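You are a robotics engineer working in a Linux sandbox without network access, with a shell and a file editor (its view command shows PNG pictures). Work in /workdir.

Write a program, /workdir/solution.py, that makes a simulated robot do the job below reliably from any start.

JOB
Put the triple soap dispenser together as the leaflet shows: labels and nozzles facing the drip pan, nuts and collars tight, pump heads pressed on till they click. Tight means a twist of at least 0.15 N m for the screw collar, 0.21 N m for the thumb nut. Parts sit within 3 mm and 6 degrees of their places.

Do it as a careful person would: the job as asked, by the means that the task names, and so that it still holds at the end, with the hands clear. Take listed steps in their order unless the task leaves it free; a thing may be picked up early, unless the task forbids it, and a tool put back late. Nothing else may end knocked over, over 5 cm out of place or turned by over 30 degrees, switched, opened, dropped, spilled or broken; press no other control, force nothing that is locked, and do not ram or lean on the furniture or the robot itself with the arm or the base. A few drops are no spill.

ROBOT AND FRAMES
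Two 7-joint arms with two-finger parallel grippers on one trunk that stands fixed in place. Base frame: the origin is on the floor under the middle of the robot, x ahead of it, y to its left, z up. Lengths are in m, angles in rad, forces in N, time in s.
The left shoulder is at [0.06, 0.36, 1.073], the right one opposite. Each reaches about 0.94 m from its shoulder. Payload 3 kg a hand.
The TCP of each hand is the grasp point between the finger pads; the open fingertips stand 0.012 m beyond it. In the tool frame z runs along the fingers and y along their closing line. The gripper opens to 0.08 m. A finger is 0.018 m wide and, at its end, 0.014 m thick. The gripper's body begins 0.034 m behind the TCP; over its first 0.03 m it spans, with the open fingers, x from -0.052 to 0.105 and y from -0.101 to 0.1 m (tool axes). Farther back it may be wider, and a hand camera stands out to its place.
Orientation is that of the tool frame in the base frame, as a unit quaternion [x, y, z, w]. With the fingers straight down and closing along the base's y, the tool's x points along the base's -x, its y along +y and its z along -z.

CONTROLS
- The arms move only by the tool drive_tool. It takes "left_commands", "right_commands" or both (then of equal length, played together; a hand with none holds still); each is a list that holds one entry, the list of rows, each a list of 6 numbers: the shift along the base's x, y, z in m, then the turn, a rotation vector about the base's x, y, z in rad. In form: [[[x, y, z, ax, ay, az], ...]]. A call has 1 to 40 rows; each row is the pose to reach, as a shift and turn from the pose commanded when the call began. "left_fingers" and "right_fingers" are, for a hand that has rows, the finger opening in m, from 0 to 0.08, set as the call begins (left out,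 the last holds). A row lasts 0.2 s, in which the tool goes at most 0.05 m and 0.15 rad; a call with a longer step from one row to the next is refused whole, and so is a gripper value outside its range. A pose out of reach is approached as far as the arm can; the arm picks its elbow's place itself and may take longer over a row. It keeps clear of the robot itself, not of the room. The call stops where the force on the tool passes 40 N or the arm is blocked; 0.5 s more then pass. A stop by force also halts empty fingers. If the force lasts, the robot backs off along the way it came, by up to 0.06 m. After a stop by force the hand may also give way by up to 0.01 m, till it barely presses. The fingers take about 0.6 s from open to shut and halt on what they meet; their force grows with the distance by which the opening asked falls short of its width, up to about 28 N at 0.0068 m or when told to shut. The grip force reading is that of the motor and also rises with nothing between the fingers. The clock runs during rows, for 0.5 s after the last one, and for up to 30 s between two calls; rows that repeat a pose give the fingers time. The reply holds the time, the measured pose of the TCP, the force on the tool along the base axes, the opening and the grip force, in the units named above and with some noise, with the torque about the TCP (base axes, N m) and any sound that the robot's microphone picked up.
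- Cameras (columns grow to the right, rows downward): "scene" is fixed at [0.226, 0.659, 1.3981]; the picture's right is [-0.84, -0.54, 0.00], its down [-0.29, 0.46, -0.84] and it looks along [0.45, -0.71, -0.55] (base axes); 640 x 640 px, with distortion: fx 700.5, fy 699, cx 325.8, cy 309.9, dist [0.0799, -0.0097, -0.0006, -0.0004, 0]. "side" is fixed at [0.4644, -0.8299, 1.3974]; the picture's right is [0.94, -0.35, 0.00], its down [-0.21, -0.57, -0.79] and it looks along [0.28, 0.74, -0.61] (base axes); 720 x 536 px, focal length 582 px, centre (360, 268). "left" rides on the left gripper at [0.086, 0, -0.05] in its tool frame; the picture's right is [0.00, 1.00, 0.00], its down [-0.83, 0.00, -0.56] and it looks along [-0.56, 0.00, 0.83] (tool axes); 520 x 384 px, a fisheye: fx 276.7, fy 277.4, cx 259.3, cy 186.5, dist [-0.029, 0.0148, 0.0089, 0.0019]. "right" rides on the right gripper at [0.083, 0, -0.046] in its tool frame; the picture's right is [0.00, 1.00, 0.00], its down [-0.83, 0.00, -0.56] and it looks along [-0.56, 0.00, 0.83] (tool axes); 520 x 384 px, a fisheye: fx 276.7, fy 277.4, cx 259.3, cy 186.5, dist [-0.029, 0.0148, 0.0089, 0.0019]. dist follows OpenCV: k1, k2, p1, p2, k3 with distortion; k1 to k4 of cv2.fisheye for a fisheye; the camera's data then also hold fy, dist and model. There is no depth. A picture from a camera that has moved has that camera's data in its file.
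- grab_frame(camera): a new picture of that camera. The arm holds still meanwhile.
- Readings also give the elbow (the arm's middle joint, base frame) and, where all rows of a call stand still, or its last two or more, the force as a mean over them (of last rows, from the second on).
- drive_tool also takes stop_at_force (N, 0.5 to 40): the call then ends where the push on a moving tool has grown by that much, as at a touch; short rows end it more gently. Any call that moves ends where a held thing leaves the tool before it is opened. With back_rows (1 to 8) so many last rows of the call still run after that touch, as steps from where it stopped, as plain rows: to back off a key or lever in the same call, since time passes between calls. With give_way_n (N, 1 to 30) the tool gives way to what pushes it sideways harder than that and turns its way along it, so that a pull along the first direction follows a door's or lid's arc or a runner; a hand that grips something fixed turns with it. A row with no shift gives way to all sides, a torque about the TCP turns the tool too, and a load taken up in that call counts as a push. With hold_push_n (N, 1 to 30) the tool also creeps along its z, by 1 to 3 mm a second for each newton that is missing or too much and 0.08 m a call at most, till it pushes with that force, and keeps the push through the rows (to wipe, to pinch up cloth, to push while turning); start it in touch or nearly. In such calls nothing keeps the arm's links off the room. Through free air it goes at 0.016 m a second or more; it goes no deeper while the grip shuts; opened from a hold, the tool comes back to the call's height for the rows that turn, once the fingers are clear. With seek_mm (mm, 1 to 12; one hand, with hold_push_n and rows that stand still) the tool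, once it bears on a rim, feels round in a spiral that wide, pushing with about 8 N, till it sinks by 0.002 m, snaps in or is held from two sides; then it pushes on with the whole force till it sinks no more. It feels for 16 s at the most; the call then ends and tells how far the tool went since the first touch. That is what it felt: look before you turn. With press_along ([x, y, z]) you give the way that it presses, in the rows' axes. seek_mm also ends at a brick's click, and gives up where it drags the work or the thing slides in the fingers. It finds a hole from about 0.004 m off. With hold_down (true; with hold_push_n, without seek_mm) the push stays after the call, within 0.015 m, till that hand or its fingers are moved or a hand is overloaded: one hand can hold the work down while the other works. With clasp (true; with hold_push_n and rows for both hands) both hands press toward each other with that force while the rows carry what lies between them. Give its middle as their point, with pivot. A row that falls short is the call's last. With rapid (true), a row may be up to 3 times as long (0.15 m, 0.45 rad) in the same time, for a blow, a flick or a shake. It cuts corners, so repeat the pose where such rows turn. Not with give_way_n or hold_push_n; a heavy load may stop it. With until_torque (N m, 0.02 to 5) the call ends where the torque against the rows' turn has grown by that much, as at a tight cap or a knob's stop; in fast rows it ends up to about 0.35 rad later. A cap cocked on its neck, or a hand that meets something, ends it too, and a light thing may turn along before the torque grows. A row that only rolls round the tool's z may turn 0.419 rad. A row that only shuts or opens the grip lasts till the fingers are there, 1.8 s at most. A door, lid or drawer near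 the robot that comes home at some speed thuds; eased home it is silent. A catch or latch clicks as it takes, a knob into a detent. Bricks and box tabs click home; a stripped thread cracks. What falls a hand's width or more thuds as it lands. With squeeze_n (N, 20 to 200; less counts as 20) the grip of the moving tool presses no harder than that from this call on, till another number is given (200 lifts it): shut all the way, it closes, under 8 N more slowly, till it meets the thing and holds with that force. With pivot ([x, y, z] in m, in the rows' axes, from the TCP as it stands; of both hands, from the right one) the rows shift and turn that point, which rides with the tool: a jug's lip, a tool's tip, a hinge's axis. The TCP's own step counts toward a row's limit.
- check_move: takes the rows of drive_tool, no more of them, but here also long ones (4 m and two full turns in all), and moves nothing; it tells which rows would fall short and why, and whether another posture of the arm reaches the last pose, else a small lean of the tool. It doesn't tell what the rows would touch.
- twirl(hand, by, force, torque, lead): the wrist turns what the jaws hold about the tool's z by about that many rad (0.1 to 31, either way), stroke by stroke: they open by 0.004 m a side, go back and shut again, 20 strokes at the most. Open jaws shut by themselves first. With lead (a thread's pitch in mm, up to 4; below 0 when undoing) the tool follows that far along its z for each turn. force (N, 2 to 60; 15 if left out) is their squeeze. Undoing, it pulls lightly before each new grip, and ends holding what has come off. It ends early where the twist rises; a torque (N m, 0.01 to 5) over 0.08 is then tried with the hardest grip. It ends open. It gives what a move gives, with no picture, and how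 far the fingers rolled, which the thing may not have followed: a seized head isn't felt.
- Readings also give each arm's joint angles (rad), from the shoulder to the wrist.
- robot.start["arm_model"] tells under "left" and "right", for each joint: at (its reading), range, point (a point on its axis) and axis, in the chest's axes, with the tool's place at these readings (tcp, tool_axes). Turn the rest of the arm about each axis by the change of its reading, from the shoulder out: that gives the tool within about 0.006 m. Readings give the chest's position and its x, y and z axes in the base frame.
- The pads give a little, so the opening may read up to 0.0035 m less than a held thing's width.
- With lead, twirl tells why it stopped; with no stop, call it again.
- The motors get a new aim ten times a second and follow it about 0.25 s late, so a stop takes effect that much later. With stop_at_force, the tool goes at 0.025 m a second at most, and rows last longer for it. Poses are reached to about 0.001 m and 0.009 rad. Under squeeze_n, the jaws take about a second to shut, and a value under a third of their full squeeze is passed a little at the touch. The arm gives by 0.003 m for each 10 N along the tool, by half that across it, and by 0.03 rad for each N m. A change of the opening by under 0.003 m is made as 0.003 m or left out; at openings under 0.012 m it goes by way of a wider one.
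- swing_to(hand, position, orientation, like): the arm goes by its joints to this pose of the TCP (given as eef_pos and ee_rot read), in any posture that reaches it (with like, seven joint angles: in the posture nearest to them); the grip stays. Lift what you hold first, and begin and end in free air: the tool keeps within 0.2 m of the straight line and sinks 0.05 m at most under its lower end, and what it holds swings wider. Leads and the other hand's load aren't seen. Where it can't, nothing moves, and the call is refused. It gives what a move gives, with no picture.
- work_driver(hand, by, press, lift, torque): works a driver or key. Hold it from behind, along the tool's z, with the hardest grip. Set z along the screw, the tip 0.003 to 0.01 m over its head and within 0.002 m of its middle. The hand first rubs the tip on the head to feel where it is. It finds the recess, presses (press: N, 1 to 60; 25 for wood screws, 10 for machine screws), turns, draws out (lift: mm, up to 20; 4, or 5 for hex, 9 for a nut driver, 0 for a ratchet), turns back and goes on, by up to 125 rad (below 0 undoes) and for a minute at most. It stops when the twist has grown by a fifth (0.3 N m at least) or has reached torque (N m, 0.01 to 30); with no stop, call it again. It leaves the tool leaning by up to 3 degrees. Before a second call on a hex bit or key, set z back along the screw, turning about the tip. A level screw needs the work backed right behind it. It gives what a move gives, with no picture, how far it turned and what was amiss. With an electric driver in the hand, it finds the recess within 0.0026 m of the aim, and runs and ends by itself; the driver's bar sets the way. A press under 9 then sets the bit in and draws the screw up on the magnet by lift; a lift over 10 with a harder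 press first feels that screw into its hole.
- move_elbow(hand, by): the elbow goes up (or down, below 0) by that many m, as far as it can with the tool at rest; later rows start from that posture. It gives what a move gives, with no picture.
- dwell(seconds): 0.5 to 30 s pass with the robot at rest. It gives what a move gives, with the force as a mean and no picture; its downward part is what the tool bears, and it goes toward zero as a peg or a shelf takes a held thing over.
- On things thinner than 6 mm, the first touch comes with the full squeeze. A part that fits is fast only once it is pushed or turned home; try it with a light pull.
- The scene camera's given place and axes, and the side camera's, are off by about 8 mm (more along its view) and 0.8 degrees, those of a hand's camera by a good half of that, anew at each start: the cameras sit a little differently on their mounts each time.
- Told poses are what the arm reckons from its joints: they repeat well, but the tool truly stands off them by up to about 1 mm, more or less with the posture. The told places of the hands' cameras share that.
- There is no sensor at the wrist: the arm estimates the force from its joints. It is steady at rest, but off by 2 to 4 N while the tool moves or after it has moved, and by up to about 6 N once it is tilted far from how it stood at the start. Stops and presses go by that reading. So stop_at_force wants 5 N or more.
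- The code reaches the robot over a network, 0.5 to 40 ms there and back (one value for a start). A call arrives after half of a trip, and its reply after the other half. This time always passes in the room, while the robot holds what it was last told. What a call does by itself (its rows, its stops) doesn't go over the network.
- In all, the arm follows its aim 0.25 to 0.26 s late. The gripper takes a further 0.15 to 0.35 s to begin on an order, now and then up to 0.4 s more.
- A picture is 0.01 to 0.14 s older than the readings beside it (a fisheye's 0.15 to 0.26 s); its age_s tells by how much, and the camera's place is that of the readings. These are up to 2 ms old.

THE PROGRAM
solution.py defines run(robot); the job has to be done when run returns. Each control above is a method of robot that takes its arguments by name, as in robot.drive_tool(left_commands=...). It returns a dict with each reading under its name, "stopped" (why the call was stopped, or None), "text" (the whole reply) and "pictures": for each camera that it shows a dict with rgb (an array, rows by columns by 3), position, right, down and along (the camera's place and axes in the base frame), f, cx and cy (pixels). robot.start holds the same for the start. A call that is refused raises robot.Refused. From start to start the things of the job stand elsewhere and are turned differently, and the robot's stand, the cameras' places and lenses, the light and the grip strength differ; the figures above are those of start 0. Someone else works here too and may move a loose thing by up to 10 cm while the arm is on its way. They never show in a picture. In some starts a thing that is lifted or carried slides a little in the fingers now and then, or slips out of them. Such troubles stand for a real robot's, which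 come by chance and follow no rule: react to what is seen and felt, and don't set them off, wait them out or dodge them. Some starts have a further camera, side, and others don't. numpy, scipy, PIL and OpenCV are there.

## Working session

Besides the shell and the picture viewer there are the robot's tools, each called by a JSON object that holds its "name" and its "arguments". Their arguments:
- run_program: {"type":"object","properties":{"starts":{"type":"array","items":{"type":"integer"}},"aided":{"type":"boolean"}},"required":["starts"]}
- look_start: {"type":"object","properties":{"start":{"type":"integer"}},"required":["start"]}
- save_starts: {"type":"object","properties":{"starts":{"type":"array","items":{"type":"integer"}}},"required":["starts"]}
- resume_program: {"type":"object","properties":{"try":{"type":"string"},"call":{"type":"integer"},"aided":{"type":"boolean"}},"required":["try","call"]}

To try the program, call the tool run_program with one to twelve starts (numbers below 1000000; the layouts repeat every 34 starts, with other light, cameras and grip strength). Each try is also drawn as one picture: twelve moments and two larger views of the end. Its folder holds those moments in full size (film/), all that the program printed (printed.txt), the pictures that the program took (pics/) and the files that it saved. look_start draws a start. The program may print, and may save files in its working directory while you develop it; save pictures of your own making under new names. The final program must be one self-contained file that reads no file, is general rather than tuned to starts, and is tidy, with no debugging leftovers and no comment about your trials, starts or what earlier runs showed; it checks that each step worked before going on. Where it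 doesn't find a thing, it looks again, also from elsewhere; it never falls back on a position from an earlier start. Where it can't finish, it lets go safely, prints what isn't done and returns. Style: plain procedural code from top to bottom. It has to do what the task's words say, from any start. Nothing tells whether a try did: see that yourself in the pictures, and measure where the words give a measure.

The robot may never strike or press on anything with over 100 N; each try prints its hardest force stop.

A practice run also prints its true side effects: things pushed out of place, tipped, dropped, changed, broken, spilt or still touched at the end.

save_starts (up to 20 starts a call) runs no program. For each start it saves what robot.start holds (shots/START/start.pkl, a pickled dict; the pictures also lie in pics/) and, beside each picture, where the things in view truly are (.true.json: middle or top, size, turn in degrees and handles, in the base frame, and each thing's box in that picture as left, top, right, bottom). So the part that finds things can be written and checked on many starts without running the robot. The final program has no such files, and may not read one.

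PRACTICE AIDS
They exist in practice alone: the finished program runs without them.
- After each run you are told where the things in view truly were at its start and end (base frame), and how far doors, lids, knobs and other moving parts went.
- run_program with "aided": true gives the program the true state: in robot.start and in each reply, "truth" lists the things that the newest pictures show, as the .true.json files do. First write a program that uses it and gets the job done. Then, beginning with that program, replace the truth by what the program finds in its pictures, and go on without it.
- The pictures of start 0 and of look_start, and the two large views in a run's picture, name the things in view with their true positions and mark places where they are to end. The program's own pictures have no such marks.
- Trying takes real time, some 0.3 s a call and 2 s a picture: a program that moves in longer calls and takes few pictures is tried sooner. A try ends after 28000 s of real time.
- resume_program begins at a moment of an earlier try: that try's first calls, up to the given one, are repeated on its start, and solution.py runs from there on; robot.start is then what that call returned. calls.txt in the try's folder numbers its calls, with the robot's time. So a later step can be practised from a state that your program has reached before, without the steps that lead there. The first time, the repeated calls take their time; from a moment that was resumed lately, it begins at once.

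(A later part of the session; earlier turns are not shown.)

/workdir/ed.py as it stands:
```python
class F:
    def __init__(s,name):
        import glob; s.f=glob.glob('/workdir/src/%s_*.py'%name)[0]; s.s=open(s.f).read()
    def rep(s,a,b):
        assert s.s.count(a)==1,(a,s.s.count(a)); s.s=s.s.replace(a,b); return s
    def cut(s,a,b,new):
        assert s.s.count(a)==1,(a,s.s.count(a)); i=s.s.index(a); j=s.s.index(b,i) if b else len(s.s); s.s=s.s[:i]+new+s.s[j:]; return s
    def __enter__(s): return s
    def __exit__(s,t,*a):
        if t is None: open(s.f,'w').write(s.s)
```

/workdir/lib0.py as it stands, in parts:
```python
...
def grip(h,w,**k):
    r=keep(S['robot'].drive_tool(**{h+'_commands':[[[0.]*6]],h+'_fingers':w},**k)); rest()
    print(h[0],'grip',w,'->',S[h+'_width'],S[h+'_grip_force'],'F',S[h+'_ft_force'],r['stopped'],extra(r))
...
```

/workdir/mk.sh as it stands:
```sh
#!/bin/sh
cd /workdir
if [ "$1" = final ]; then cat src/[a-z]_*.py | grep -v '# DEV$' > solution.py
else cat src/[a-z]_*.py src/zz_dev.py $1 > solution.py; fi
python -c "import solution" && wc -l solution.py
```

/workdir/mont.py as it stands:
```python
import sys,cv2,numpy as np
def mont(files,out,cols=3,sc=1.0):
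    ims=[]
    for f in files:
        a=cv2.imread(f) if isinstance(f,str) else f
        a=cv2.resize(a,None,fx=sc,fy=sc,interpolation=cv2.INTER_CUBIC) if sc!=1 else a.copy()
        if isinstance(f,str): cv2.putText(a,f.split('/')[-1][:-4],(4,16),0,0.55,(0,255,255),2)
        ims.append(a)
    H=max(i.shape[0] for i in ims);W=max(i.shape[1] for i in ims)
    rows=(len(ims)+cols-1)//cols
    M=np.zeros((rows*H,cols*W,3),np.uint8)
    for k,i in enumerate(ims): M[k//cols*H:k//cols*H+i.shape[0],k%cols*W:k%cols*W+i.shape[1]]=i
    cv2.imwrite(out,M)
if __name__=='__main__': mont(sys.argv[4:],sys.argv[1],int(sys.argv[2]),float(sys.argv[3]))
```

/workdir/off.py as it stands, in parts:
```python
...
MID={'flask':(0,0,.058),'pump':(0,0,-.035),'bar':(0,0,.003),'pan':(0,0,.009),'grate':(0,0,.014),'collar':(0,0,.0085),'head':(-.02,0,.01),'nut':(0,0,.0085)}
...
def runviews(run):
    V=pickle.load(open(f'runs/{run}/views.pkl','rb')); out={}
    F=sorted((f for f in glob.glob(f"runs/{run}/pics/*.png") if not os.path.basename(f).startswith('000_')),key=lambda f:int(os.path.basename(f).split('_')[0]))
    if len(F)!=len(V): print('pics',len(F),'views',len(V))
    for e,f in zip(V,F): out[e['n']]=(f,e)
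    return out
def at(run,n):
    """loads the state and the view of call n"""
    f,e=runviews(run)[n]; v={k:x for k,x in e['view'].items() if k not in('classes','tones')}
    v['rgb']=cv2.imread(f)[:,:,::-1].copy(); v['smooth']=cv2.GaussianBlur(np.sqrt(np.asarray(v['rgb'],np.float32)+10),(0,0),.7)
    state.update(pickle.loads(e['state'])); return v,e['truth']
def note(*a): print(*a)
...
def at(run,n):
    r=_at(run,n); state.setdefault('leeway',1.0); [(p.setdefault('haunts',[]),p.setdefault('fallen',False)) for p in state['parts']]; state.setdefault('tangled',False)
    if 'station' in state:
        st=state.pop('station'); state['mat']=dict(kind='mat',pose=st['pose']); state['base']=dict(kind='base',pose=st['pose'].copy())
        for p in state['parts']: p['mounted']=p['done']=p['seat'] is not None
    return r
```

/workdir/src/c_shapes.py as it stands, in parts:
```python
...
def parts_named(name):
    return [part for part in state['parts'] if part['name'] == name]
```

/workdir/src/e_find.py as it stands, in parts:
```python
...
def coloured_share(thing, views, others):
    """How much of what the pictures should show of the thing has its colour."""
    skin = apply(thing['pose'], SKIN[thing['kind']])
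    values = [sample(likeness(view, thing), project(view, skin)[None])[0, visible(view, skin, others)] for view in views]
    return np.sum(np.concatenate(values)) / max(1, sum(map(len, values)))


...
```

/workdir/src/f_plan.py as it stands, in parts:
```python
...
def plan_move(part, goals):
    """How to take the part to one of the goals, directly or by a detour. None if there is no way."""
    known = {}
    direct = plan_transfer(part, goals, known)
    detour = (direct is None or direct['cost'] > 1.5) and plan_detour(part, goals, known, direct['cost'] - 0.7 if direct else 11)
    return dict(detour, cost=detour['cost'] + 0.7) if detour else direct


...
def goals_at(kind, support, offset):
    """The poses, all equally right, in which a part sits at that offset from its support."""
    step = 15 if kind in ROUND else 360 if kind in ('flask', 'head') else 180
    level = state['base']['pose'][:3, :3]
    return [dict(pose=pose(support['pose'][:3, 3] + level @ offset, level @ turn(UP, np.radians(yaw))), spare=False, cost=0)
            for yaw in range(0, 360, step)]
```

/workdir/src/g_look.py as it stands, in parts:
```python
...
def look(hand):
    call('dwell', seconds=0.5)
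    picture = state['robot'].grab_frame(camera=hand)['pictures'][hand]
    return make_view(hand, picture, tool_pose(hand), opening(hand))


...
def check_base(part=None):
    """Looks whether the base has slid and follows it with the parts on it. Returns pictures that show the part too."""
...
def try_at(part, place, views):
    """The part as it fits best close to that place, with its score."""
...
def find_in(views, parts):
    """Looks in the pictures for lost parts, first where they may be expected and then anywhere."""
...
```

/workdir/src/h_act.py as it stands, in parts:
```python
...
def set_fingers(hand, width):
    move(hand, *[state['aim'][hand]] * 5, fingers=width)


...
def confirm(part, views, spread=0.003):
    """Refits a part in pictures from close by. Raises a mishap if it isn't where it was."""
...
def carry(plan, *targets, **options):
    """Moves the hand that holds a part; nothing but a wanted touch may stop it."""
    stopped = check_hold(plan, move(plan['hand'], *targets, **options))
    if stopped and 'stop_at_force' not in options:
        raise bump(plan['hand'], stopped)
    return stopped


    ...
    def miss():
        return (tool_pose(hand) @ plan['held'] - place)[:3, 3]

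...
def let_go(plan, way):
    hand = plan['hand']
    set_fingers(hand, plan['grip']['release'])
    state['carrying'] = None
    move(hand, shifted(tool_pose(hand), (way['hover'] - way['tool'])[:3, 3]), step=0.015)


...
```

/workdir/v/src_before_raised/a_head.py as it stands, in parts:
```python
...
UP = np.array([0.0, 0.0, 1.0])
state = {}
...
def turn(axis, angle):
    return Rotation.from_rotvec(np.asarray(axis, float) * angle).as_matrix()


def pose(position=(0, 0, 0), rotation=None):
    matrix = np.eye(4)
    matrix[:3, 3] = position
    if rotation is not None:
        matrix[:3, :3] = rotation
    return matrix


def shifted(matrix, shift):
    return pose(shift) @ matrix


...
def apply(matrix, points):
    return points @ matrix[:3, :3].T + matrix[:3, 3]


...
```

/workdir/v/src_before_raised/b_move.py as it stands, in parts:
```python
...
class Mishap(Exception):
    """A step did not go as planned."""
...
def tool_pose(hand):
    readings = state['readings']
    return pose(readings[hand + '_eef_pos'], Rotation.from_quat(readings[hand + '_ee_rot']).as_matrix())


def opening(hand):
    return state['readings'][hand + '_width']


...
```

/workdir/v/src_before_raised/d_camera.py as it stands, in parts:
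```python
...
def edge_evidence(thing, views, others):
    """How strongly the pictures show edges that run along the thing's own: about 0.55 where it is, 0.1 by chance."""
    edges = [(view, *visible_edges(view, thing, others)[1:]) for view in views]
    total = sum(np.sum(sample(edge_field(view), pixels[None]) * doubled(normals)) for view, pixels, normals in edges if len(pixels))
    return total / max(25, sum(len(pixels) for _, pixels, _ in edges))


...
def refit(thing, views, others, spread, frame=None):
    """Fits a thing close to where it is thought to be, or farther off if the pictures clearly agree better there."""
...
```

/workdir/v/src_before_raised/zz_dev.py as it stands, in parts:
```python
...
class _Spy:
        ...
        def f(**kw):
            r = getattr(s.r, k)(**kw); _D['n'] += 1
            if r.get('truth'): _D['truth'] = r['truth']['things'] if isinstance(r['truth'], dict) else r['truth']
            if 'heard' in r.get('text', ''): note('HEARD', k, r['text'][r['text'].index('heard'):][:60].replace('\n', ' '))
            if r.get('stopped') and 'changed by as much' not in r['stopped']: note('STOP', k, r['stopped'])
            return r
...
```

```bash
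cd /workdir && cat src/d_camera.py | sed -n 95,209p; sed -n 1,311p src/e_find.py | grep -n "^def \|^[A-Z_]* = " 
```

```text
    place, eye = thing['pose'], camera_pose(view)[:3, 3]
    spacing = max(0.002, 0.018 * np.linalg.norm(eye - place[:3, 3]))
    samples = edge_samples(thing['kind'], apply(np.linalg.inv(place), eye), spacing)
    samples = samples[visible(view, apply(place, samples[:, :3]), [thing, *others])]
    pixels = project(view, apply(place, samples[:, :3]))
    tangent = unit(project(view, apply(place, samples[:, :3] + 1e-4 * samples[:, 3:])) - pixels)
    return samples[:, :3], pixels, tangent[:, ::-1] * (-1, 1)


def edge_field(view):
    """Each pixel's edge as a vector at twice the angle of its normal, up to 1 long on the edge's crest."""
    if 'field' not in view:
        across, down = (cv2.Sobel(view['smooth'], -1, *order, scale=0.125) for order in ((1, 0), (0, 1)))
        field = np.stack([np.sum(across ** 2 - down ** 2, axis=2), np.sum(2 * across * down, axis=2)], axis=-1)
        view['field'] = field / (cv2.dilate(np.linalg.norm(field, axis=2), np.ones((5, 5)))[..., None] + 0.1)
    return view['field']


def doubled(normals):
    return np.c_[normals[:, 0] ** 2 - normals[:, 1] ** 2, 2 * normals[:, 0] * normals[:, 1]]


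def edge_evidence(thing, views, others):
    """How strongly the pictures show edges that run along the thing's own: about 0.55 where it is, 0.1 by chance."""
    edges = [(view, *visible_edges(view, thing, others)[1:]) for view in views]
    total = sum(np.sum(sample(edge_field(view), pixels[None]) * doubled(normals)) for view, pixels, normals in edges if len(pixels))
    return total / max(25, sum(len(pixels) for _, pixels, _ in edges))


def align(thing, views, others, spread, frame):
    """Tries many steps within the spread and returns the one that lays the thing's edges best on the pictures'."""
    edges = [visible_edges(view, thing, others) for view in views]
    count = max(25, sum(len(points) for points, _, _ in edges))
    steps = np.zeros((30, 6))
    for blur, shrink in ((3, 1.2), (2, 0.5), (1.3, 0.25), (0.8, 0.12), (0.5, 0.06)):
        tried = np.repeat(np.vstack([steps, np.zeros((4, 6))]), 30, axis=0)
        steps = np.vstack([steps, tried + shrink * spread * state['random'].normal(size=tried.shape)])
        scores = -0.006 * np.sum((steps / spread) ** 2, axis=1)
        for view, (points, _, normals) in zip(views, edges):
            if len(points):
                local = apply(np.linalg.inv(frame) @ thing['pose'], points)
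                moved = local @ Rotation.from_rotvec(-steps[:, 3:]).as_matrix() + steps[:, None, :3]
                field = sample(cv2.GaussianBlur(edge_field(view), (0, 0), blur), project(view, apply(frame, moved)))
                scores += np.hypot(1, blur) * np.sum(field * doubled(normals), axis=(1, 2)) / count
        steps = steps[np.argsort(-scores)[:30]]
    return steps[0]


def match_edges(view, thing, others, reach):
    """Looks across each visible model edge for the picture's edge.

    Returns the model points, the pixels found, the edges' normals and how many points were tried."""
    points, pixels, normal = visible_edges(view, thing, others)
    if not len(points):
        return points, pixels, normal, 0
    tangent = normal[:, ::-1] * (1, -1)
    offsets = np.arange(-reach - 1, reach + 1.01, 0.25)
    across = pixels[:, None] + offsets[:, None] * normal[:, None]
    profile = sum(sample(view['smooth'], across + side * tangent[:, None], cv2.INTER_CUBIC) for side in (-1.2, 0, 1.2)) / 3
    slope = np.linalg.norm(profile[:, 4:] - profile[:, :-4], axis=2)
    before, here, after = slope[:, :-2], slope[:, 1:-1], slope[:, 2:]
    offsets = offsets[3:-3]
    merit = np.sqrt(here) * np.exp(-0.5 * (offsets / reach) ** 2) * ((here >= before) & (here >= after) & (here > 0.3))
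    best = np.arange(len(merit)), merit.argmax(1)
    found = merit[best] > 0
    fine = 0.125 * (before[best] - after[best]) / np.minimum(before[best] - 2 * here[best] + after[best], -1e-6)
    targets = pixels + (offsets[best[1]] + fine)[:, None] * normal
    return points[found], targets[found], normal[found], len(points)


def fit(thing, views, others, spread, reaches=None, frame=None, with_mount=False):
    """Moves a thing so that its edges lie on those in the pictures. Returns the share of edges that agree.

    The spread tells how far it may be off along and about the axes of the frame (the base's, if none is given)."""
    anchor = thing['pose']
    if frame is None:
        frame = pose(middle(thing))
    offset = np.linalg.inv(frame) @ anchor
    mount = state['mount'][views[0]['hand']]
    spread = np.r_[spread, MOUNT_SPREAD / 4] if with_mount else np.array(spread)
    step = np.zeros(len(spread))
    if reaches is None:
        step, reaches = align(thing, views, others, spread, frame), (2, 1.5, 1.5)
        thing['pose'] = nudged(frame, step) @ offset
    for reach in reaches:
        matches = [match_edges(view, thing, others, reach) for view in views]

        def misfit(values):
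            place = nudged(frame, values[:6]) @ offset
            return np.concatenate([
                np.sum((project(view, apply(place, points), mount + values[6:] if with_mount else None) - targets) * normals, axis=1)
                for view, (points, targets, normals, _) in zip(views, matches)])

        errors = misfit(step)
        slopes = np.column_stack([(misfit(step + 1e-5 * e) - errors) / 1e-5 for e in np.eye(len(step))])
        change = np.zeros(len(step))
        for scale in (reach, reach / 2, reach / 3, reach / 3):
            weights = 1 / (1 + ((errors + slopes @ change) / scale) ** 2) * min(1, 60 / max(1, len(errors)))
            change = -np.linalg.solve(slopes.T * weights @ slopes + np.diag(spread ** -2.0),
                                      slopes.T * weights @ errors + step / spread ** 2)
        step += change
        thing['pose'] = nudged(frame, step[:6]) @ offset
        if with_mount:
            state['mount'][views[0]['hand']] = mount + step[6:]
    return np.sum(abs(misfit(step)) < 0.7) / max(25, sum(match[3] for match in matches))


def refit(thing, views, others, spread, frame=None):
    """Fits a thing close to where it is thought to be, or farther off if the pictures clearly agree better there."""
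    far = dict(thing)
    share = fit(thing, views, others, 0.4 * np.array(spread), (2.5, 2, 1.5), frame)
    far_share = fit(far, views, others, spread, None, frame)
    if far_share > share + 0.08:
        thing['pose'], share = far['pose'], far_share
    return share
6:TINTS = {'mat': (0, 0), 'wood': (0.37, -0.31), 'grey': (0.21, -0.04), 'cloth': (0.95, 0.05),
9:TONES = {'pan': (0, 9), 'pump': (-0.1, 9), 'grate': (-9, 0.35), 'nut': (-9, 0.15), 'head': (-9, 0.15)}
10:CELL = 0.002
11:CELLS = np.stack(np.meshgrid(np.arange(0.5, 0.96, CELL), np.arange(-0.8, 0.8, CELL), [0.0], indexing='ij'), axis=-1)[:, :, 0]
14:RESTS = {'flask': [(0, 0, 90), (0, 90, 360)], 'pan': [(0, 0, 180)], 'grate': [(0, 0, 180)], 'bar': [(0, 0, 180)],
17:TUMBLES = {'collar': [(0, 90, 360), (180, 0, 1)], 'nut': [(0, 90, 360), (180, 0, 1)], 'head': [(85, -8, 360), (-85, -8, 360), (180, 0, 360)]}
19:LEDGES = (0.0115, 0.031, 0.107)
22:def rest_rotation(rest):
26:def tints_of(colours, hand):
31:def learn_mat_colour(view):
39:def likeness(view, thing):
53:def uncovered(view, things, above=0.0):
67:def ground_height(points, ceiling=0.013):
81:def skin_and_ground(part):
87:TIPPINGS = Rotation.from_rotvec([(x, y, 0) for x in range(-20, 21) for y in range(-20, 21) if np.hypot(x, y) < 21], degrees=True).as_matrix()
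90:def turned_about(place, centre, rotation):
94:def set_down(part):
103:def occupancy(thing, views, masks, points):
115:def best_matches(occupied, solids, rotation, height, yaws, allowed=True):
132:def find_base(views, kind):
145:def best_views(thing, views, others, count=4):
152:def coloured_share(thing, views, others):
159:def rate(part, views, others):
164:def score_of(part):
168:def stands_out(part, views, others):
177:def guess_poses(part, views, others, ledge):
205:def search(part, views, others, ledge=0):
227:def slide_onto_colour(part, views, others):
244:def levelling(rotation):
252:def settle(part, views, others, reaches):
267:def polish(part, views, others):
285:def read_label(flask, views):
306:def forget_label(flask):
310:def label_is_known(flask):
```

```bash
cd /workdir && cat > /tmp/e1.py <<'EOF'
from ed import F
with F('h') as f:
    f.rep("""        set_fingers(hand, grip['open'])
        part['lost'] = True
        raise Mishap('the fingers did not close""", """        if opening(hand) > 0.001:
            set_fingers(hand, min(0.08, opening(hand) + 0.01))
        part.update(lost=True, fallen=True)
        raise Mishap('the fingers did not close""")
    f.rep("""def feel_into_seat(plan, place):""", """def has_swung(plan):
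    \"\"\"Looks whether the part has swung round between the fingers.\"\"\"
    view = look(plan['hand'])
    shares = [refit(dict(plan['part'], pose=view['tool'] @ pose(rotation=turn((0, 1, 0), angle)) @ plan['held']),
                    [view], [], (0.0015, 0.0006, 0.003, 0.012, 0.1, 0.03), view['tool']) for angle in (0, 0.55, -0.55, 0.85, -0.85)]
    note('swung', shares)  # DEV
    return max(shares) > max(0.3, shares[0] + 0.1)


def feel_into_seat(plan, place):""")
    f.rep("""            break
        height = miss[2]
""", """            break
        height = miss[2]
    if kind == 'head' and has_swung(plan):
        raise Mishap('the head has swung round in the fingers')
""")
    f.rep("carry(plan, shifted(tool_pose(hand), 0.02 * UP), step=0.01, stop_at_force=15)", "carry(plan, shifted(tool_pose(hand), 0.04 * UP), step=0.01, stop_at_force=15)")
EOF
python /tmp/e1.py 2>&1 || PYTHONPATH=. python /tmp/e1.py; ./mk.sh; cat off.py | head -60
```

```text
1923 solution.py
import os; os.path.exists('/workdir/v/o.png') and os.remove('/workdir/v/o.png')
import glob,json,os,pickle,time,sys
src=''.join(open(f).read() for f in sorted(glob.glob('/workdir/src/[a-y]_*.py')))
exec(compile(src,'src','exec'))
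np.set_printoptions(suppress=True,linewidth=200,precision=4)
CAM={'left':np.array([.086,0,-.05]),'right':np.array([.083,0,-.046])}
RC=np.array([[0,1,0],[-.829,0,-.559],[-.559,0,.829]]).T
def loadview(f,width=.08):
    p=json.load(open(f[:-4]+'.json')); p['rgb']=cv2.imread(f)[:,:,::-1].copy(); h=f[:-4].split('_')[-1]
    v=make_view(h,p,None,width); R=v['told'][:3,:3]@RC.T; v['tool']=pose(v['told'][:3,3]-R@CAM[h],R); v['name']=f
    return v
def survey(s):
    return {h:[loadview(f) for f in sorted(glob.glob(f'runs/014_start{s}/pics/*{h}.png'))[1:]] for h in HANDS}
STARTS=[0,2,3,4,11,14,16,19,24,25,28,32]
def truth(s):
    T={}
    for f in glob.glob(f'shots/{s%34}/pics/*.true.json'):
        for t in json.load(open(f))['things']: T[(t['name'],tuple(t['centre']))]=t
    return list(T.values())
def y0of(s): return [t for t in truth(s) if t['name']=='lock bar'][0]['centre'][1]
def draw(view,things,others=(),sc=3,crop=None,found=False):
    a=cv2.resize(view['rgb'][:,:,::-1],None,fx=sc,fy=sc,interpolation=cv2.INTER_CUBIC); allp=[]
    for t in things:
        eye=camera_pose(view)[:3,3]; sp=max(.001,.008*np.linalg.norm(eye-t['pose'][:3,3]))
        S=edge_samples(t['kind'],apply(np.linalg.inv(t['pose']),eye),sp); P=apply(t['pose'],S[:,:3]); P=P[visible(view,P,[*things,*others])]
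        uv=(project(view,P)+.5)*sc-.5; allp.append(uv)
        for q in uv: cv2.circle(a,(int(round(q[0])),int(round(q[1]))),1 if sc>2 else 0,(0,0,255),-1)
    if crop:
        c=allp[0].mean(0) if len(allp[0]) else (0,0); a=cv2.getRectSubPix(a,(crop,crop),(float(round(c[0])),float(round(c[1]))))
    return a
state['mount']={h:np.zeros(6) for h in HANDS}
from mont import mont
KIND={'flask':'flask','pump':'pump','bar':'bar','pan':'pan','grate':'grate','collar':'collar','head':'head','nut':'nut'}
MID={'flask':(0,0,.058),'pump':(0,0,-.035),'bar':(0,0,.003),'pan':(0,0,.009),'grate':(0,0,.014),'collar':(0,0,.0085),'head':(-.02,0,.01),'nut':(0,0,.0085)}
def true_thing(t,dy=np.zeros(3)):
    k=t['name'].split()[-1]; R=turn(UP,np.radians(t['yaw']+90))
    return dict(kind=k,name=t['name'].replace(' flask','') if k=='flask' else k,pose=pose(np.array(t['centre'])-R@MID[k]+dy,R),tilt=t['tilt'])
def setup(s):
    C=pickle.load(open('v/cal2.pkl','rb'))
    for h in HANDS: state['mount'][h]=C[s,h][1]
    return {h:dict(kind='station',pose=C[s,h][2]) for h in HANDS}
def runviews(run):
    V=pickle.load(open(f'runs/{run}/views.pkl','rb')); out={}
    F=sorted((f for f in glob.glob(f"runs/{run}/pics/*.png") if not os.path.basename(f).startswith('000_')),key=lambda f:int(os.path.basename(f).split('_')[0]))
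    if len(F)!=len(V): print('pics',len(F),'views',len(V))
    for e,f in zip(V,F): out[e['n']]=(f,e)
    return out
def at(run,n):
    """loads the state and the view of call n"""
    f,e=runviews(run)[n]; v={k:x for k,x in e['view'].items() if k not in('classes','tones')}
    v['rgb']=cv2.imread(f)[:,:,::-1].copy(); v['smooth']=cv2.GaussianBlur(np.sqrt(np.asarray(v['rgb'],np.float32)+10),(0,0),.7)
    state.update(pickle.loads(e['state'])); return v,e['truth']
def note(*a): print(*a)
def against_truth(p): return ''
_at=at
def at(run,n):
    r=_at(run,n); state.setdefault('leeway',1.0); [(p.setdefault('haunts',[]),p.setdefault('fallen',False)) for p in state['parts']]; state.setdefault('tangled',False)
    if 'station' in state:
        st=state.pop('station'); state['mat']=dict(kind='mat',pose=st['pose']); state['base']=dict(kind='base',pose=st['pose'].copy())
        for p in state['parts']: p['mounted']=p['done']=p['seat'] is not None
```

```bash
cd /workdir && cat > t45.py <<'EOF'
from off import *
import re
for f in sorted(glob.glob('runs/02[368]_start*/log.txt')):
    run=f.split('/')[1]
    ns=[int(l.split()[0]) for l in open(f) if ' held head' in l]
    for n in ns[:3]:
        try: v,T=at(run,n)
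        except Exception as e: print(run,n,'ERR',e); continue
        plan=state['carrying']
        sh=[refit(dict(plan['part'], pose=v['tool'] @ pose(rotation=turn((0, 1, 0), a)) @ plan['held']),[v], [], (0.0015, 0.0006, 0.003, 0.012, 0.1, 0.03), v['tool']) for a in (0, 0.55, -0.55, 0.85, -0.85)]
        # pretend the belief is wrong by 50 deg: what would the belief score
        print(run,n,plan['grip']['width'],np.round(sh,2),'FP' if max(sh)>max(.3,sh[0]+.1) else '')
EOF
timeout 550 python t45.py 2>&1 | tail -70
```

```text
023_start2 740 0.0233 [0.54 0.23 0.49 0.2  0.38] 
023_start2 765 0.0233 [0.53 0.34 0.54 0.25 0.57] 
023_start2 815 0.0628 [0.67 0.41 0.4  0.46 0.5 ] 
023_start3 756 0.0233 [0.73 0.35 0.42 0.45 0.42] 
023_start3 803 0.0628 [0.59 0.41 0.47 0.43 0.56] 
023_start3 850 0.0628 [0.63 0.46 0.45 0.4  0.54] 
023_start4 682 0.0233 [0.48 0.37 0.3  0.42 0.25] 
023_start4 735 0.0628 [0.53 0.44 0.57 0.28 0.52] 
023_start4 789 0.0628 [0.47 0.3  0.37 0.35 0.27] 
023_start5 656 0.0084 [0.64 0.25 0.39 0.48 0.14] 
023_start5 711 0.0628 [0.62 0.32 0.44 0.36 0.48] 
023_start5 758 0.0628 [0.64 0.41 0.44 0.48 0.49] 
023_start6 629 0.0628 [0.5  0.28 0.3  0.38 0.51] 
023_start6 682 0.0084 [0.48 0.54 0.16 0.52 0.  ] 
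023_start6 729 0.0628 [0.58 0.36 0.41 0.4  0.5 ] 
023_start9 648 0.0628 [0.56 0.43 0.37 0.35 0.46] 
023_start9 715 0.0628 [0.64 0.36 0.29 0.33 0.38] 
023_start9 763 0.0628 [0.52 0.35 0.4  0.41 0.44] 
026_start10 465 0.0628 [0.48 0.37 0.38 0.24 0.49] 
026_start11 450 0.0628 [0.49 0.29 0.36 0.36 0.31] 
026_start11 472 0.0628 [0.5  0.38 0.37 0.27 0.37] 
026_start13 501 0.0233 [0.6  0.2  0.26 0.22 0.24] 
026_start13 563 0.0628 [0.53 0.34 0.38 0.26 0.36] 
026_start13 586 0.0628 [0.5  0.34 0.41 0.38 0.4 ] 
026_start14 463 0.0628 [0.39 0.4  0.31 0.43 0.4 ] 
026_start14 486 0.0628 [0.57 0.36 0.48 0.39 0.53] 
026_start15 387 0.0084 [0.32 0.14 0.2  0.05 0.28] 
026_start15 411 0.0628 [0.86 0.53 0.82 0.44 0.46] 
026_start16 429 0.0628 [0.49 0.23 0.41 0.24 0.3 ] 
026_start17 384 0.0628 [0.47 0.29 0.42 0.36 0.32] 
026_start17 406 0.0084 [0.4  0.32 0.52 0.11 0.24] FP
026_start26 479 0.0233 [0.65 0.63 0.52 0.49 0.44] 
026_start26 503 0.0628 [0.5  0.3  0.48 0.3  0.34] 
026_start33 461 0.0628 [0.52 0.35 0.29 0.35 0.36] 
026_start33 484 0.0628 [0.46 0.37 0.41 0.41 0.43] 
026_start7 532 0.0628 [0.45 0.31 0.38 0.35 0.48] 
026_start7 555 0.0628 [0.47 0.24 0.43 0.34 0.46] 
026_start7 578 0.0628 [0.46 0.36 0.39 0.33 0.45] 
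026_start8 472 0.0628 [0.55 0.28 0.52 0.28 0.44] 
026_start8 496 0.0628 [0.49 0.46 0.47 0.32 0.44] 
028_start43 1021 0.0628 [0.53 0.46 0.4  0.37 0.42] 
028_start43 1074 0.0628 [0.66 0.36 0.47 0.41 0.52] 
028_start43 1124 0.0628 [0.78 0.63 0.62 0.27 0.38] 
028_start46 1961 0.0628 [0.67 0.63 0.69 0.39 0.48] 
028_start46 1988 0.0233 [0.42 0.33 0.35 0.18 0.43] 
028_start54 834 0.0628 [0.61 0.41 0.45 0.31 0.52] 
028_start54 927 0.0233 [0.45 0.22 0.37 0.27 0.51] 
028_start54 949 0.0233 [0.45 0.23 0.44 0.18 0.55] 
028_start55 889 0.0628 [0.54 0.38 0.41 0.35 0.41] 
028_start56 1846 0.0628 [0.51 0.35 0.43 0.31 0.42] 
028_start59 1076 0.0233 [0.65 0.33 0.42 0.17 0.38] 
028_start59 1179 0.0233 [0.48 0.34 0.3  0.29 0.32] 
028_start63 969 0.0628 [0.46 0.39 0.5  0.35 0.28] 
028_start63 1056 0.0233 [0.44 0.13 0.38 0.22 0.32] 
028_start63 1239 0.0233 [0.47 0.46 0.37 0.41 0.26] 
028_start66 590 0.0233 [0.64 0.3  0.44 0.16 0.41] 
028_start66 1124 0.0084 [0.48 0.27 0.36 0.34 0.34] 
028_start66 1178 0.0628 [0.61 0.4  0.47 0.53 0.48] 
```

```bash
cd /workdir && sed -n 39,66p src/e_find.py; sed -n 145,176p src/e_find.py; cat > t45.py <<'EOF'
from off import *
for f in sorted(glob.glob('runs/02[368]_start*/log.txt')):
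    run=f.split('/')[1]
    ns=[int(l.split()[0]) for l in open(f) if ' held head' in l]
    for n in ns[:2]:
        v,T=at(run,n)
        plan=state['carrying']; E=[];C=[]
        for a in (0, 0.55, -0.55, 0.85, -0.85):
            p=dict(plan['part'], pose=v['tool'] @ pose(rotation=turn((0, 1, 0), a)) @ plan['held'])
            refit(p,[v], [], (0.0015, 0.0006, 0.003, 0.012, 0.04, 0.03), v['tool'])
            E.append(edge_evidence(p,[v],[])); C.append(coloured_share(p,[v],[]))
        E=np.array(E);C=np.array(C)
        print(run[2:],plan['grip']['width'],np.round(E,2),np.round(C,2),'%.2f'%((E*C)[0]-(E*C)[1:].max()))
EOF
timeout 550 python t45.py 2>&1 | tail -70
```

```text
def likeness(view, thing):
    """An image that tells how well each pixel's colour suits the thing."""
    if 'classes' not in view:
        tints, view['tones'] = tints_of(cv2.GaussianBlur(view['rgb'], (0, 0), 0.8), view['hand'])
        nearest = np.argmin([np.sum((tints - np.float32(tint)) ** 2, axis=2) for tint in TINTS.values()], axis=0)
        view['classes'] = {name: nearest == i for i, name in enumerate(TINTS)}
    grey, tones = view['classes']['grey'], view['tones']
    if thing['kind'] == 'flask':
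        return np.float32(view['classes'][thing['name']] + 0.7 * grey)
    in_own_shadow = view['tool'][2, 3] < TABLE_HEIGHT + 0.15
    low, high = (-9, 9) if in_own_shadow else TONES.get(thing['kind'], (-9, 9))
    return np.float32((grey | (tones < -1.2)) & (tones > low) & (tones < high))


def uncovered(view, things, above=0.0):
    """An image that is 1 where the picture shows neither the fingers nor one of the things that reach above that height."""
    image = np.ones(view['rgb'].shape[:2], np.uint8)
    fingers = finger_solids(view['width']) + [0, 0, 0, 0.003, 0.003, 0.003, 0]
    camera = camera_pose(view)
    for solids, place in [(fingers, view['tool'])] + [(SHAPES[t['kind']]['solids'], t['pose']) for t in things]:
        for solid in solids:
            points = apply(place, surface_points(solid[None], max(solid[3:6]) / 2))
            points = points[unit(points - camera[:3, 3]) @ camera[:3, 2] > 0.2]
            if len(points) and points[:, 2].max() > above:
                cv2.fillConvexPoly(image, cv2.convexHull(np.int32(project(view, points).round())), 0)
    return cv2.erode(image, np.ones((3, 3)))


def best_views(thing, views, others, count=4):
    """The pictures that show most of the thing from close by."""
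    skin = apply(thing['pose'], SKIN[thing['kind']][::7])
    worth = [np.mean(visible(view, skin, others)) ** 2 / np.linalg.norm(camera_pose(view)[:3, 3] - middle(thing)) for view in views]
    return [views[i] for i in np.argsort(worth)[::-1][:count] if worth[i] >= 0.2 * max(worth)]


def coloured_share(thing, views, others):
    """How much of what the pictures should show of the thing has its colour."""
    skin = apply(thing['pose'], SKIN[thing['kind']])
    values = [sample(likeness(view, thing), project(view, skin)[None])[0, visible(view, skin, others)] for view in views]
    return np.sum(np.concatenate(values)) / max(1, sum(map(len, values)))


def rate(part, views, others):
    """Scores a pose by the part's edges and colour in the pictures."""
    part['score'] = edge_evidence(part, views, others) * min(1, coloured_share(part, views, others) / 0.6)


def score_of(part):
    return part['score']


def stands_out(part, views, others):
    """By how much the part has more of its colour than what is right around it in the pictures."""
    around = []
    for view in views:
        free = uncovered(view, [part])
        around.append(likeness(view, part)[free & cv2.dilate(uncovered(view, []) - free, np.ones((11, 11))) > 0])
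    return coloured_share(part, views, others) - np.sum(np.concatenate(around)) / max(1, sum(map(len, around)))


3_start2 0.0233 [0.36 0.08 0.08 0.03 0.24] [0.97 0.99 1.   0.91 0.94] 0.12
3_start2 0.0233 [0.36 0.06 0.02 0.1  0.33] [0.95 0.89 0.91 0.9  0.95] 0.04
3_start3 0.0233 [0.49 0.19 0.27 0.13 0.25] [0.97 0.92 0.85 0.85 0.8 ] 0.25
3_start3 0.0628 [0.42 0.16 0.28 0.18 0.28] [0.95 0.91 0.89 0.91 0.94] 0.13
3_start4 0.0233 [0.33 0.2  0.05 0.18 0.07] [1.   0.98 0.76 0.96 0.67] 0.14
3_start4 0.0628 [0.29 0.22 0.37 0.22 0.2 ] [0.96 0.92 0.87 0.95 0.91] -0.04
3_start5 0.0084 [0.45 0.08 0.16 0.36 0.06] [0.95 0.89 1.   0.73 1.  ] 0.17
3_start5 0.0628 [0.43 0.12 0.31 0.22 0.26] [0.94 0.94 0.92 0.91 0.92] 0.13
3_start6 0.0628 [0.3  0.17 0.16 0.22 0.32] [0.96 0.94 0.96 0.92 0.64] 0.08
3_start6 0.0084 [ 0.26  0.22  0.06  0.17 -0.01] [1.   0.46 0.52 0.38 0.61] 0.16
3_start9 0.0628 [0.44 0.16 0.3  0.22 0.28] [0.91 0.85 0.82 0.88 0.75] 0.16
3_start9 0.0628 [0.41 0.2  0.29 0.23 0.15] [0.94 0.9  0.91 0.92 0.93] 0.12
6_start10 0.0628 [0.37 0.25 0.29 0.22 0.19] [0.66 0.53 0.53 0.67 0.65] 0.09
6_start11 0.0628 [0.33 0.19 0.2  0.18 0.11] [0.74 0.56 0.66 0.73 0.88] 0.11
6_start11 0.0628 [0.41 0.23 0.26 0.2  0.23] [0.65 0.56 0.56 0.63 0.43] 0.12
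6_start13 0.0233 [0.47 0.05 0.17 0.14 0.19] [0.73 0.72 0.69 0.79 0.43] 0.22
6_start13 0.0628 [0.35 0.18 0.22 0.19 0.22] [0.68 0.5  0.58 0.63 0.63] 0.10
6_start14 0.0628 [0.38 0.18 0.13 0.25 0.26] [0.72 0.75 0.83 0.8  0.79] 0.06
6_start14 0.0628 [0.26 0.11 0.23 0.12 0.27] [0.6  0.54 0.52 0.55 0.89] -0.09
6_start15 0.0084 [ 0.2   0.17  0.12  0.02 -0.05] [0.79 0.86 0.4  0.17 0.38] 0.01
6_start15 0.0628 [0.67 0.3  0.35 0.27 0.32] [0.82 0.76 0.81 0.67 0.65] 0.26
6_start16 0.0628 [0.24 0.13 0.16 0.07 0.19] [0.79 0.71 0.81 0.78 0.92] 0.01
6_start17 0.0628 [0.31 0.15 0.1  0.17 0.18] [0.81 0.74 0.89 0.82 0.94] 0.08
6_start17 0.0084 [ 0.23  0.17 -0.    0.02  0.13] [0.85 0.23 0.82 0.28 1.  ] 0.07
6_start26 0.0233 [0.43 0.25 0.36 0.08 0.24] [0.92 0.79 0.9  0.71 0.85] 0.07
6_start26 0.0628 [0.36 0.15 0.26 0.17 0.18] [0.76 0.69 0.69 0.75 0.88] 0.10
6_start33 0.0628 [0.32 0.17 0.19 0.19 0.22] [0.85 0.77 0.91 0.7  0.95] 0.06
6_start33 0.0628 [0.36 0.24 0.27 0.16 0.22] [0.66 0.49 0.52 0.61 0.64] 0.10
6_start7 0.0628 [0.33 0.23 0.29 0.2  0.27] [0.64 0.45 0.55 0.68 0.84] -0.01
6_start7 0.0628 [0.38 0.21 0.31 0.07 0.23] [0.54 0.34 0.39 0.44 0.65] 0.06
6_start8 0.0628 [0.25 0.12 0.24 0.08 0.21] [0.87 0.84 0.87 0.86 0.98] 0.00
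6_start8 0.0628 [0.3  0.14 0.07 0.16 0.31] [0.94 0.87 0.97 0.88 0.9 ] 0.01
8_start43 0.0628 [0.28 0.16 0.11 0.16 0.1 ] [0.97 0.95 0.99 0.95 0.99] 0.11
8_start43 0.0628 [0.4  0.14 0.28 0.12 0.29] [0.95 0.9  0.9  0.89 0.81] 0.13
8_start46 0.0628 [0.59 0.22 0.35 0.24 0.24] [0.86 0.71 0.86 0.59 0.62] 0.21
8_start46 0.0233 [0.4  0.26 0.27 0.11 0.28] [1.   0.95 0.91 0.83 0.89] 0.15
8_start54 0.0628 [0.41 0.18 0.3  0.13 0.3 ] [0.92 0.82 0.83 0.86 0.63] 0.13
8_start54 0.0233 [ 0.31  0.11 -0.01  0.05  0.04] [0.96 0.88 1.   0.73 1.  ] 0.20
8_start55 0.0628 [0.36 0.2  0.26 0.19 0.2 ] [0.93 0.9  0.82 0.89 0.53] 0.12
8_start56 0.0628 [0.29 0.19 0.15 0.1  0.26] [0.97 0.96 0.99 0.94 0.97] 0.03
8_start59 0.0233 [0.46 0.08 0.41 0.05 0.06] [0.94 0.97 0.89 0.94 0.97] 0.06
8_start59 0.0233 [0.34 0.15 0.03 0.05 0.09] [0.99 0.9  0.71 0.85 0.5 ] 0.20
8_start63 0.0628 [0.35 0.23 0.22 0.2  0.06] [0.76 0.66 0.61 0.72 0.81] 0.12
8_start63 0.0233 [0.29 0.05 0.21 0.11 0.31] [0.8  0.67 0.72 0.61 0.57] 0.06
8_start66 0.0233 [0.42 0.02 0.04 0.02 0.09] [0.63 0.63 0.61 0.61 0.59] 0.21
8_start66 0.0084 [0.29 0.04 0.22 0.08 0.13] [1.   1.   0.99 0.99 0.99] 0.08
```

```bash
cd /workdir && cat > /tmp/e1.py <<'EOF'
from ed import F
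with F('h') as f:
    f.cut("def has_swung(plan):", "def feel_into_seat", "")
    f.rep("""    if kind == 'head' and has_swung(plan):
        raise Mishap('the head has swung round in the fingers')
""", "")
    f.rep("""    let_go(plan, way)
    state['leeway'] = 1.0
    part.update(pose=place, doubted=False, mounted=mounted, haunts=[])
    confirm(part, check_base(part) if mounted and state['base doubted'] else [look(hand)], 0.0015)
""", """    swung = [tool_pose(hand) @ pose(rotation=turn((0, 1, 0), angle)) @ plan['held'] for angle in (0.85, -0.85, 0.45, -0.45)]
    let_go(plan, way)
    state['leeway'] = 1.0
    part.update(pose=place, doubted=False, mounted=mounted, haunts=swung * (part['kind'] == 'head'))
    confirm(part, check_base(part) if mounted and state['base doubted'] else [look(hand)], 0.0015)
    part['haunts'] = []
""")
EOF
PYTHONPATH=. python /tmp/e1.py; grep -n "def feel_into_seat" -B3 -A14 src/h_act.py; cat > t46.py <<'EOF'
from off import *
run='028_start59'
v,T=at(run,1179); plan=state['carrying']; held=plan['held']
tool=shifted(plan['goal']['pose'],(-.002,.0002,.0009))@np.linalg.inv(held)
swung=[tool @ pose(rotation=turn((0, 1, 0), a)) @ held for a in (0.85, -0.85, 0.45, -0.45)]
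ns=[n for n in runviews(run) if 1200<n<=1216]; print(ns)
views=[at(run,n)[0] for n in ns]; T=at(run,ns[-1])[1]
part=[p for p in state['parts'] if p['number']==plan['part']['number']][0]
part['lost']=True
print([ (t['centre'],t['tilt']) for t in T if 'head' in t['name']])
for s in swung+[part['pose']]:
    t=try_at(part,s,views); print(round(t['score'],2), apply(t['pose'],np.array(MID['head'])), np.degrees(np.arccos(t['pose'][2,2])))
part['haunts']=swung; find_in(views,[part]); print(part['lost'],part['mounted'])
part['mounted']=False
pump=[p for p in parts_named('pump') if abs(p['pose'][1,3])<.02][0]
state['leeway']=1.0
pl=plan_move(part,goals_at('head',pump,(0,0,.024)))
print(pl and (pl['hand'],pl['cost'],pl['goal']['spare'],pl['grip']['width'],pl['pick']['tool'][:3,2],pl['place']['tool'][:3,2]))
EOF
timeout 500 python t46.py
```

```text
113-        plan['held'] = fitted
114-
115-
116:def feel_into_seat(plan, place):
117-    """Feels around with the held part while it keeps sinking toward its seat; this may drag the base."""
118-    hand, kind = plan['hand'], plan['part']['kind']
119-    state['base doubted'] = True
120-    height = (tool_pose(hand) @ plan['held'] - place)[2, 3]
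121-    for _ in range(4):
122-        check_hold(plan, push(hand, 3, hold_push_n=8, seek_mm=3 if kind == 'pan' else 4)['stopped'])
123-        miss = (tool_pose(hand) @ plan['held'] - place)[:3, 3]
124-        note('sought', kind, 1000 * miss)  # DEV
125-        if miss[2] < SEAT_PLAY[kind] or miss[2] > height - 0.0015 or np.linalg.norm(miss[:2]) > 0.005:
126-            break
127-        height = miss[2]
128-
129-
130-def put_down(plan, place, way, snug):
[1205, 1211, 1216]
[([0.752, 0.074, 0.905], 0), ([0.752, 0.004, 0.899], 50), ([0.804, -0.283, 0.757], 13)]
0.06 [ 0.7343 -0.0132  0.9216] 51.50659915265379
0.34 [0.7526 0.0044 0.8988] 50.56331027337285
0.1 [0.7408 0.0002 0.9093] 18.349044306516127
0.28 [0.7533 0.0042 0.8985] 46.47751122663754
0.07 [0.7536 0.0027 0.9104] 1.3576730322435415
found head 0.33868333053679234 
found head 0.33868333053679234 
False True
('left', np.float64(1.068827789047493), False, 0.0628, array([ 0.7001,  0.3268, -0.6349]), array([ 0., -0., -1.]))
```

```bash
cd /workdir && ./mk.sh && timeout 570 python t10.py 10 2>&1 | tail -3 | cut -c1-300
```

```text
1914 solution.py

== 10 0.0
pan l0>0:0.1 | grat l12>12s:1.5 l0>0:0.4 | park r23>23s:2.1 | body l12>12:0.6 | cond l0>0:0.2 | sham l0>0s:4.3 r33>57s:2.6 l0>0:0.0 (5s)| bar r0>0:0.6 | nut r0>0:0.2 | nut r24>24:1.7 | pump r12>12:0.7 | pump r12>12:0.6 | pump r0>0:0.2 | coll l12>12:0.9 | coll l0>0:0.4 | coll l0>0:0.2 | head r0>0:0.6
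```

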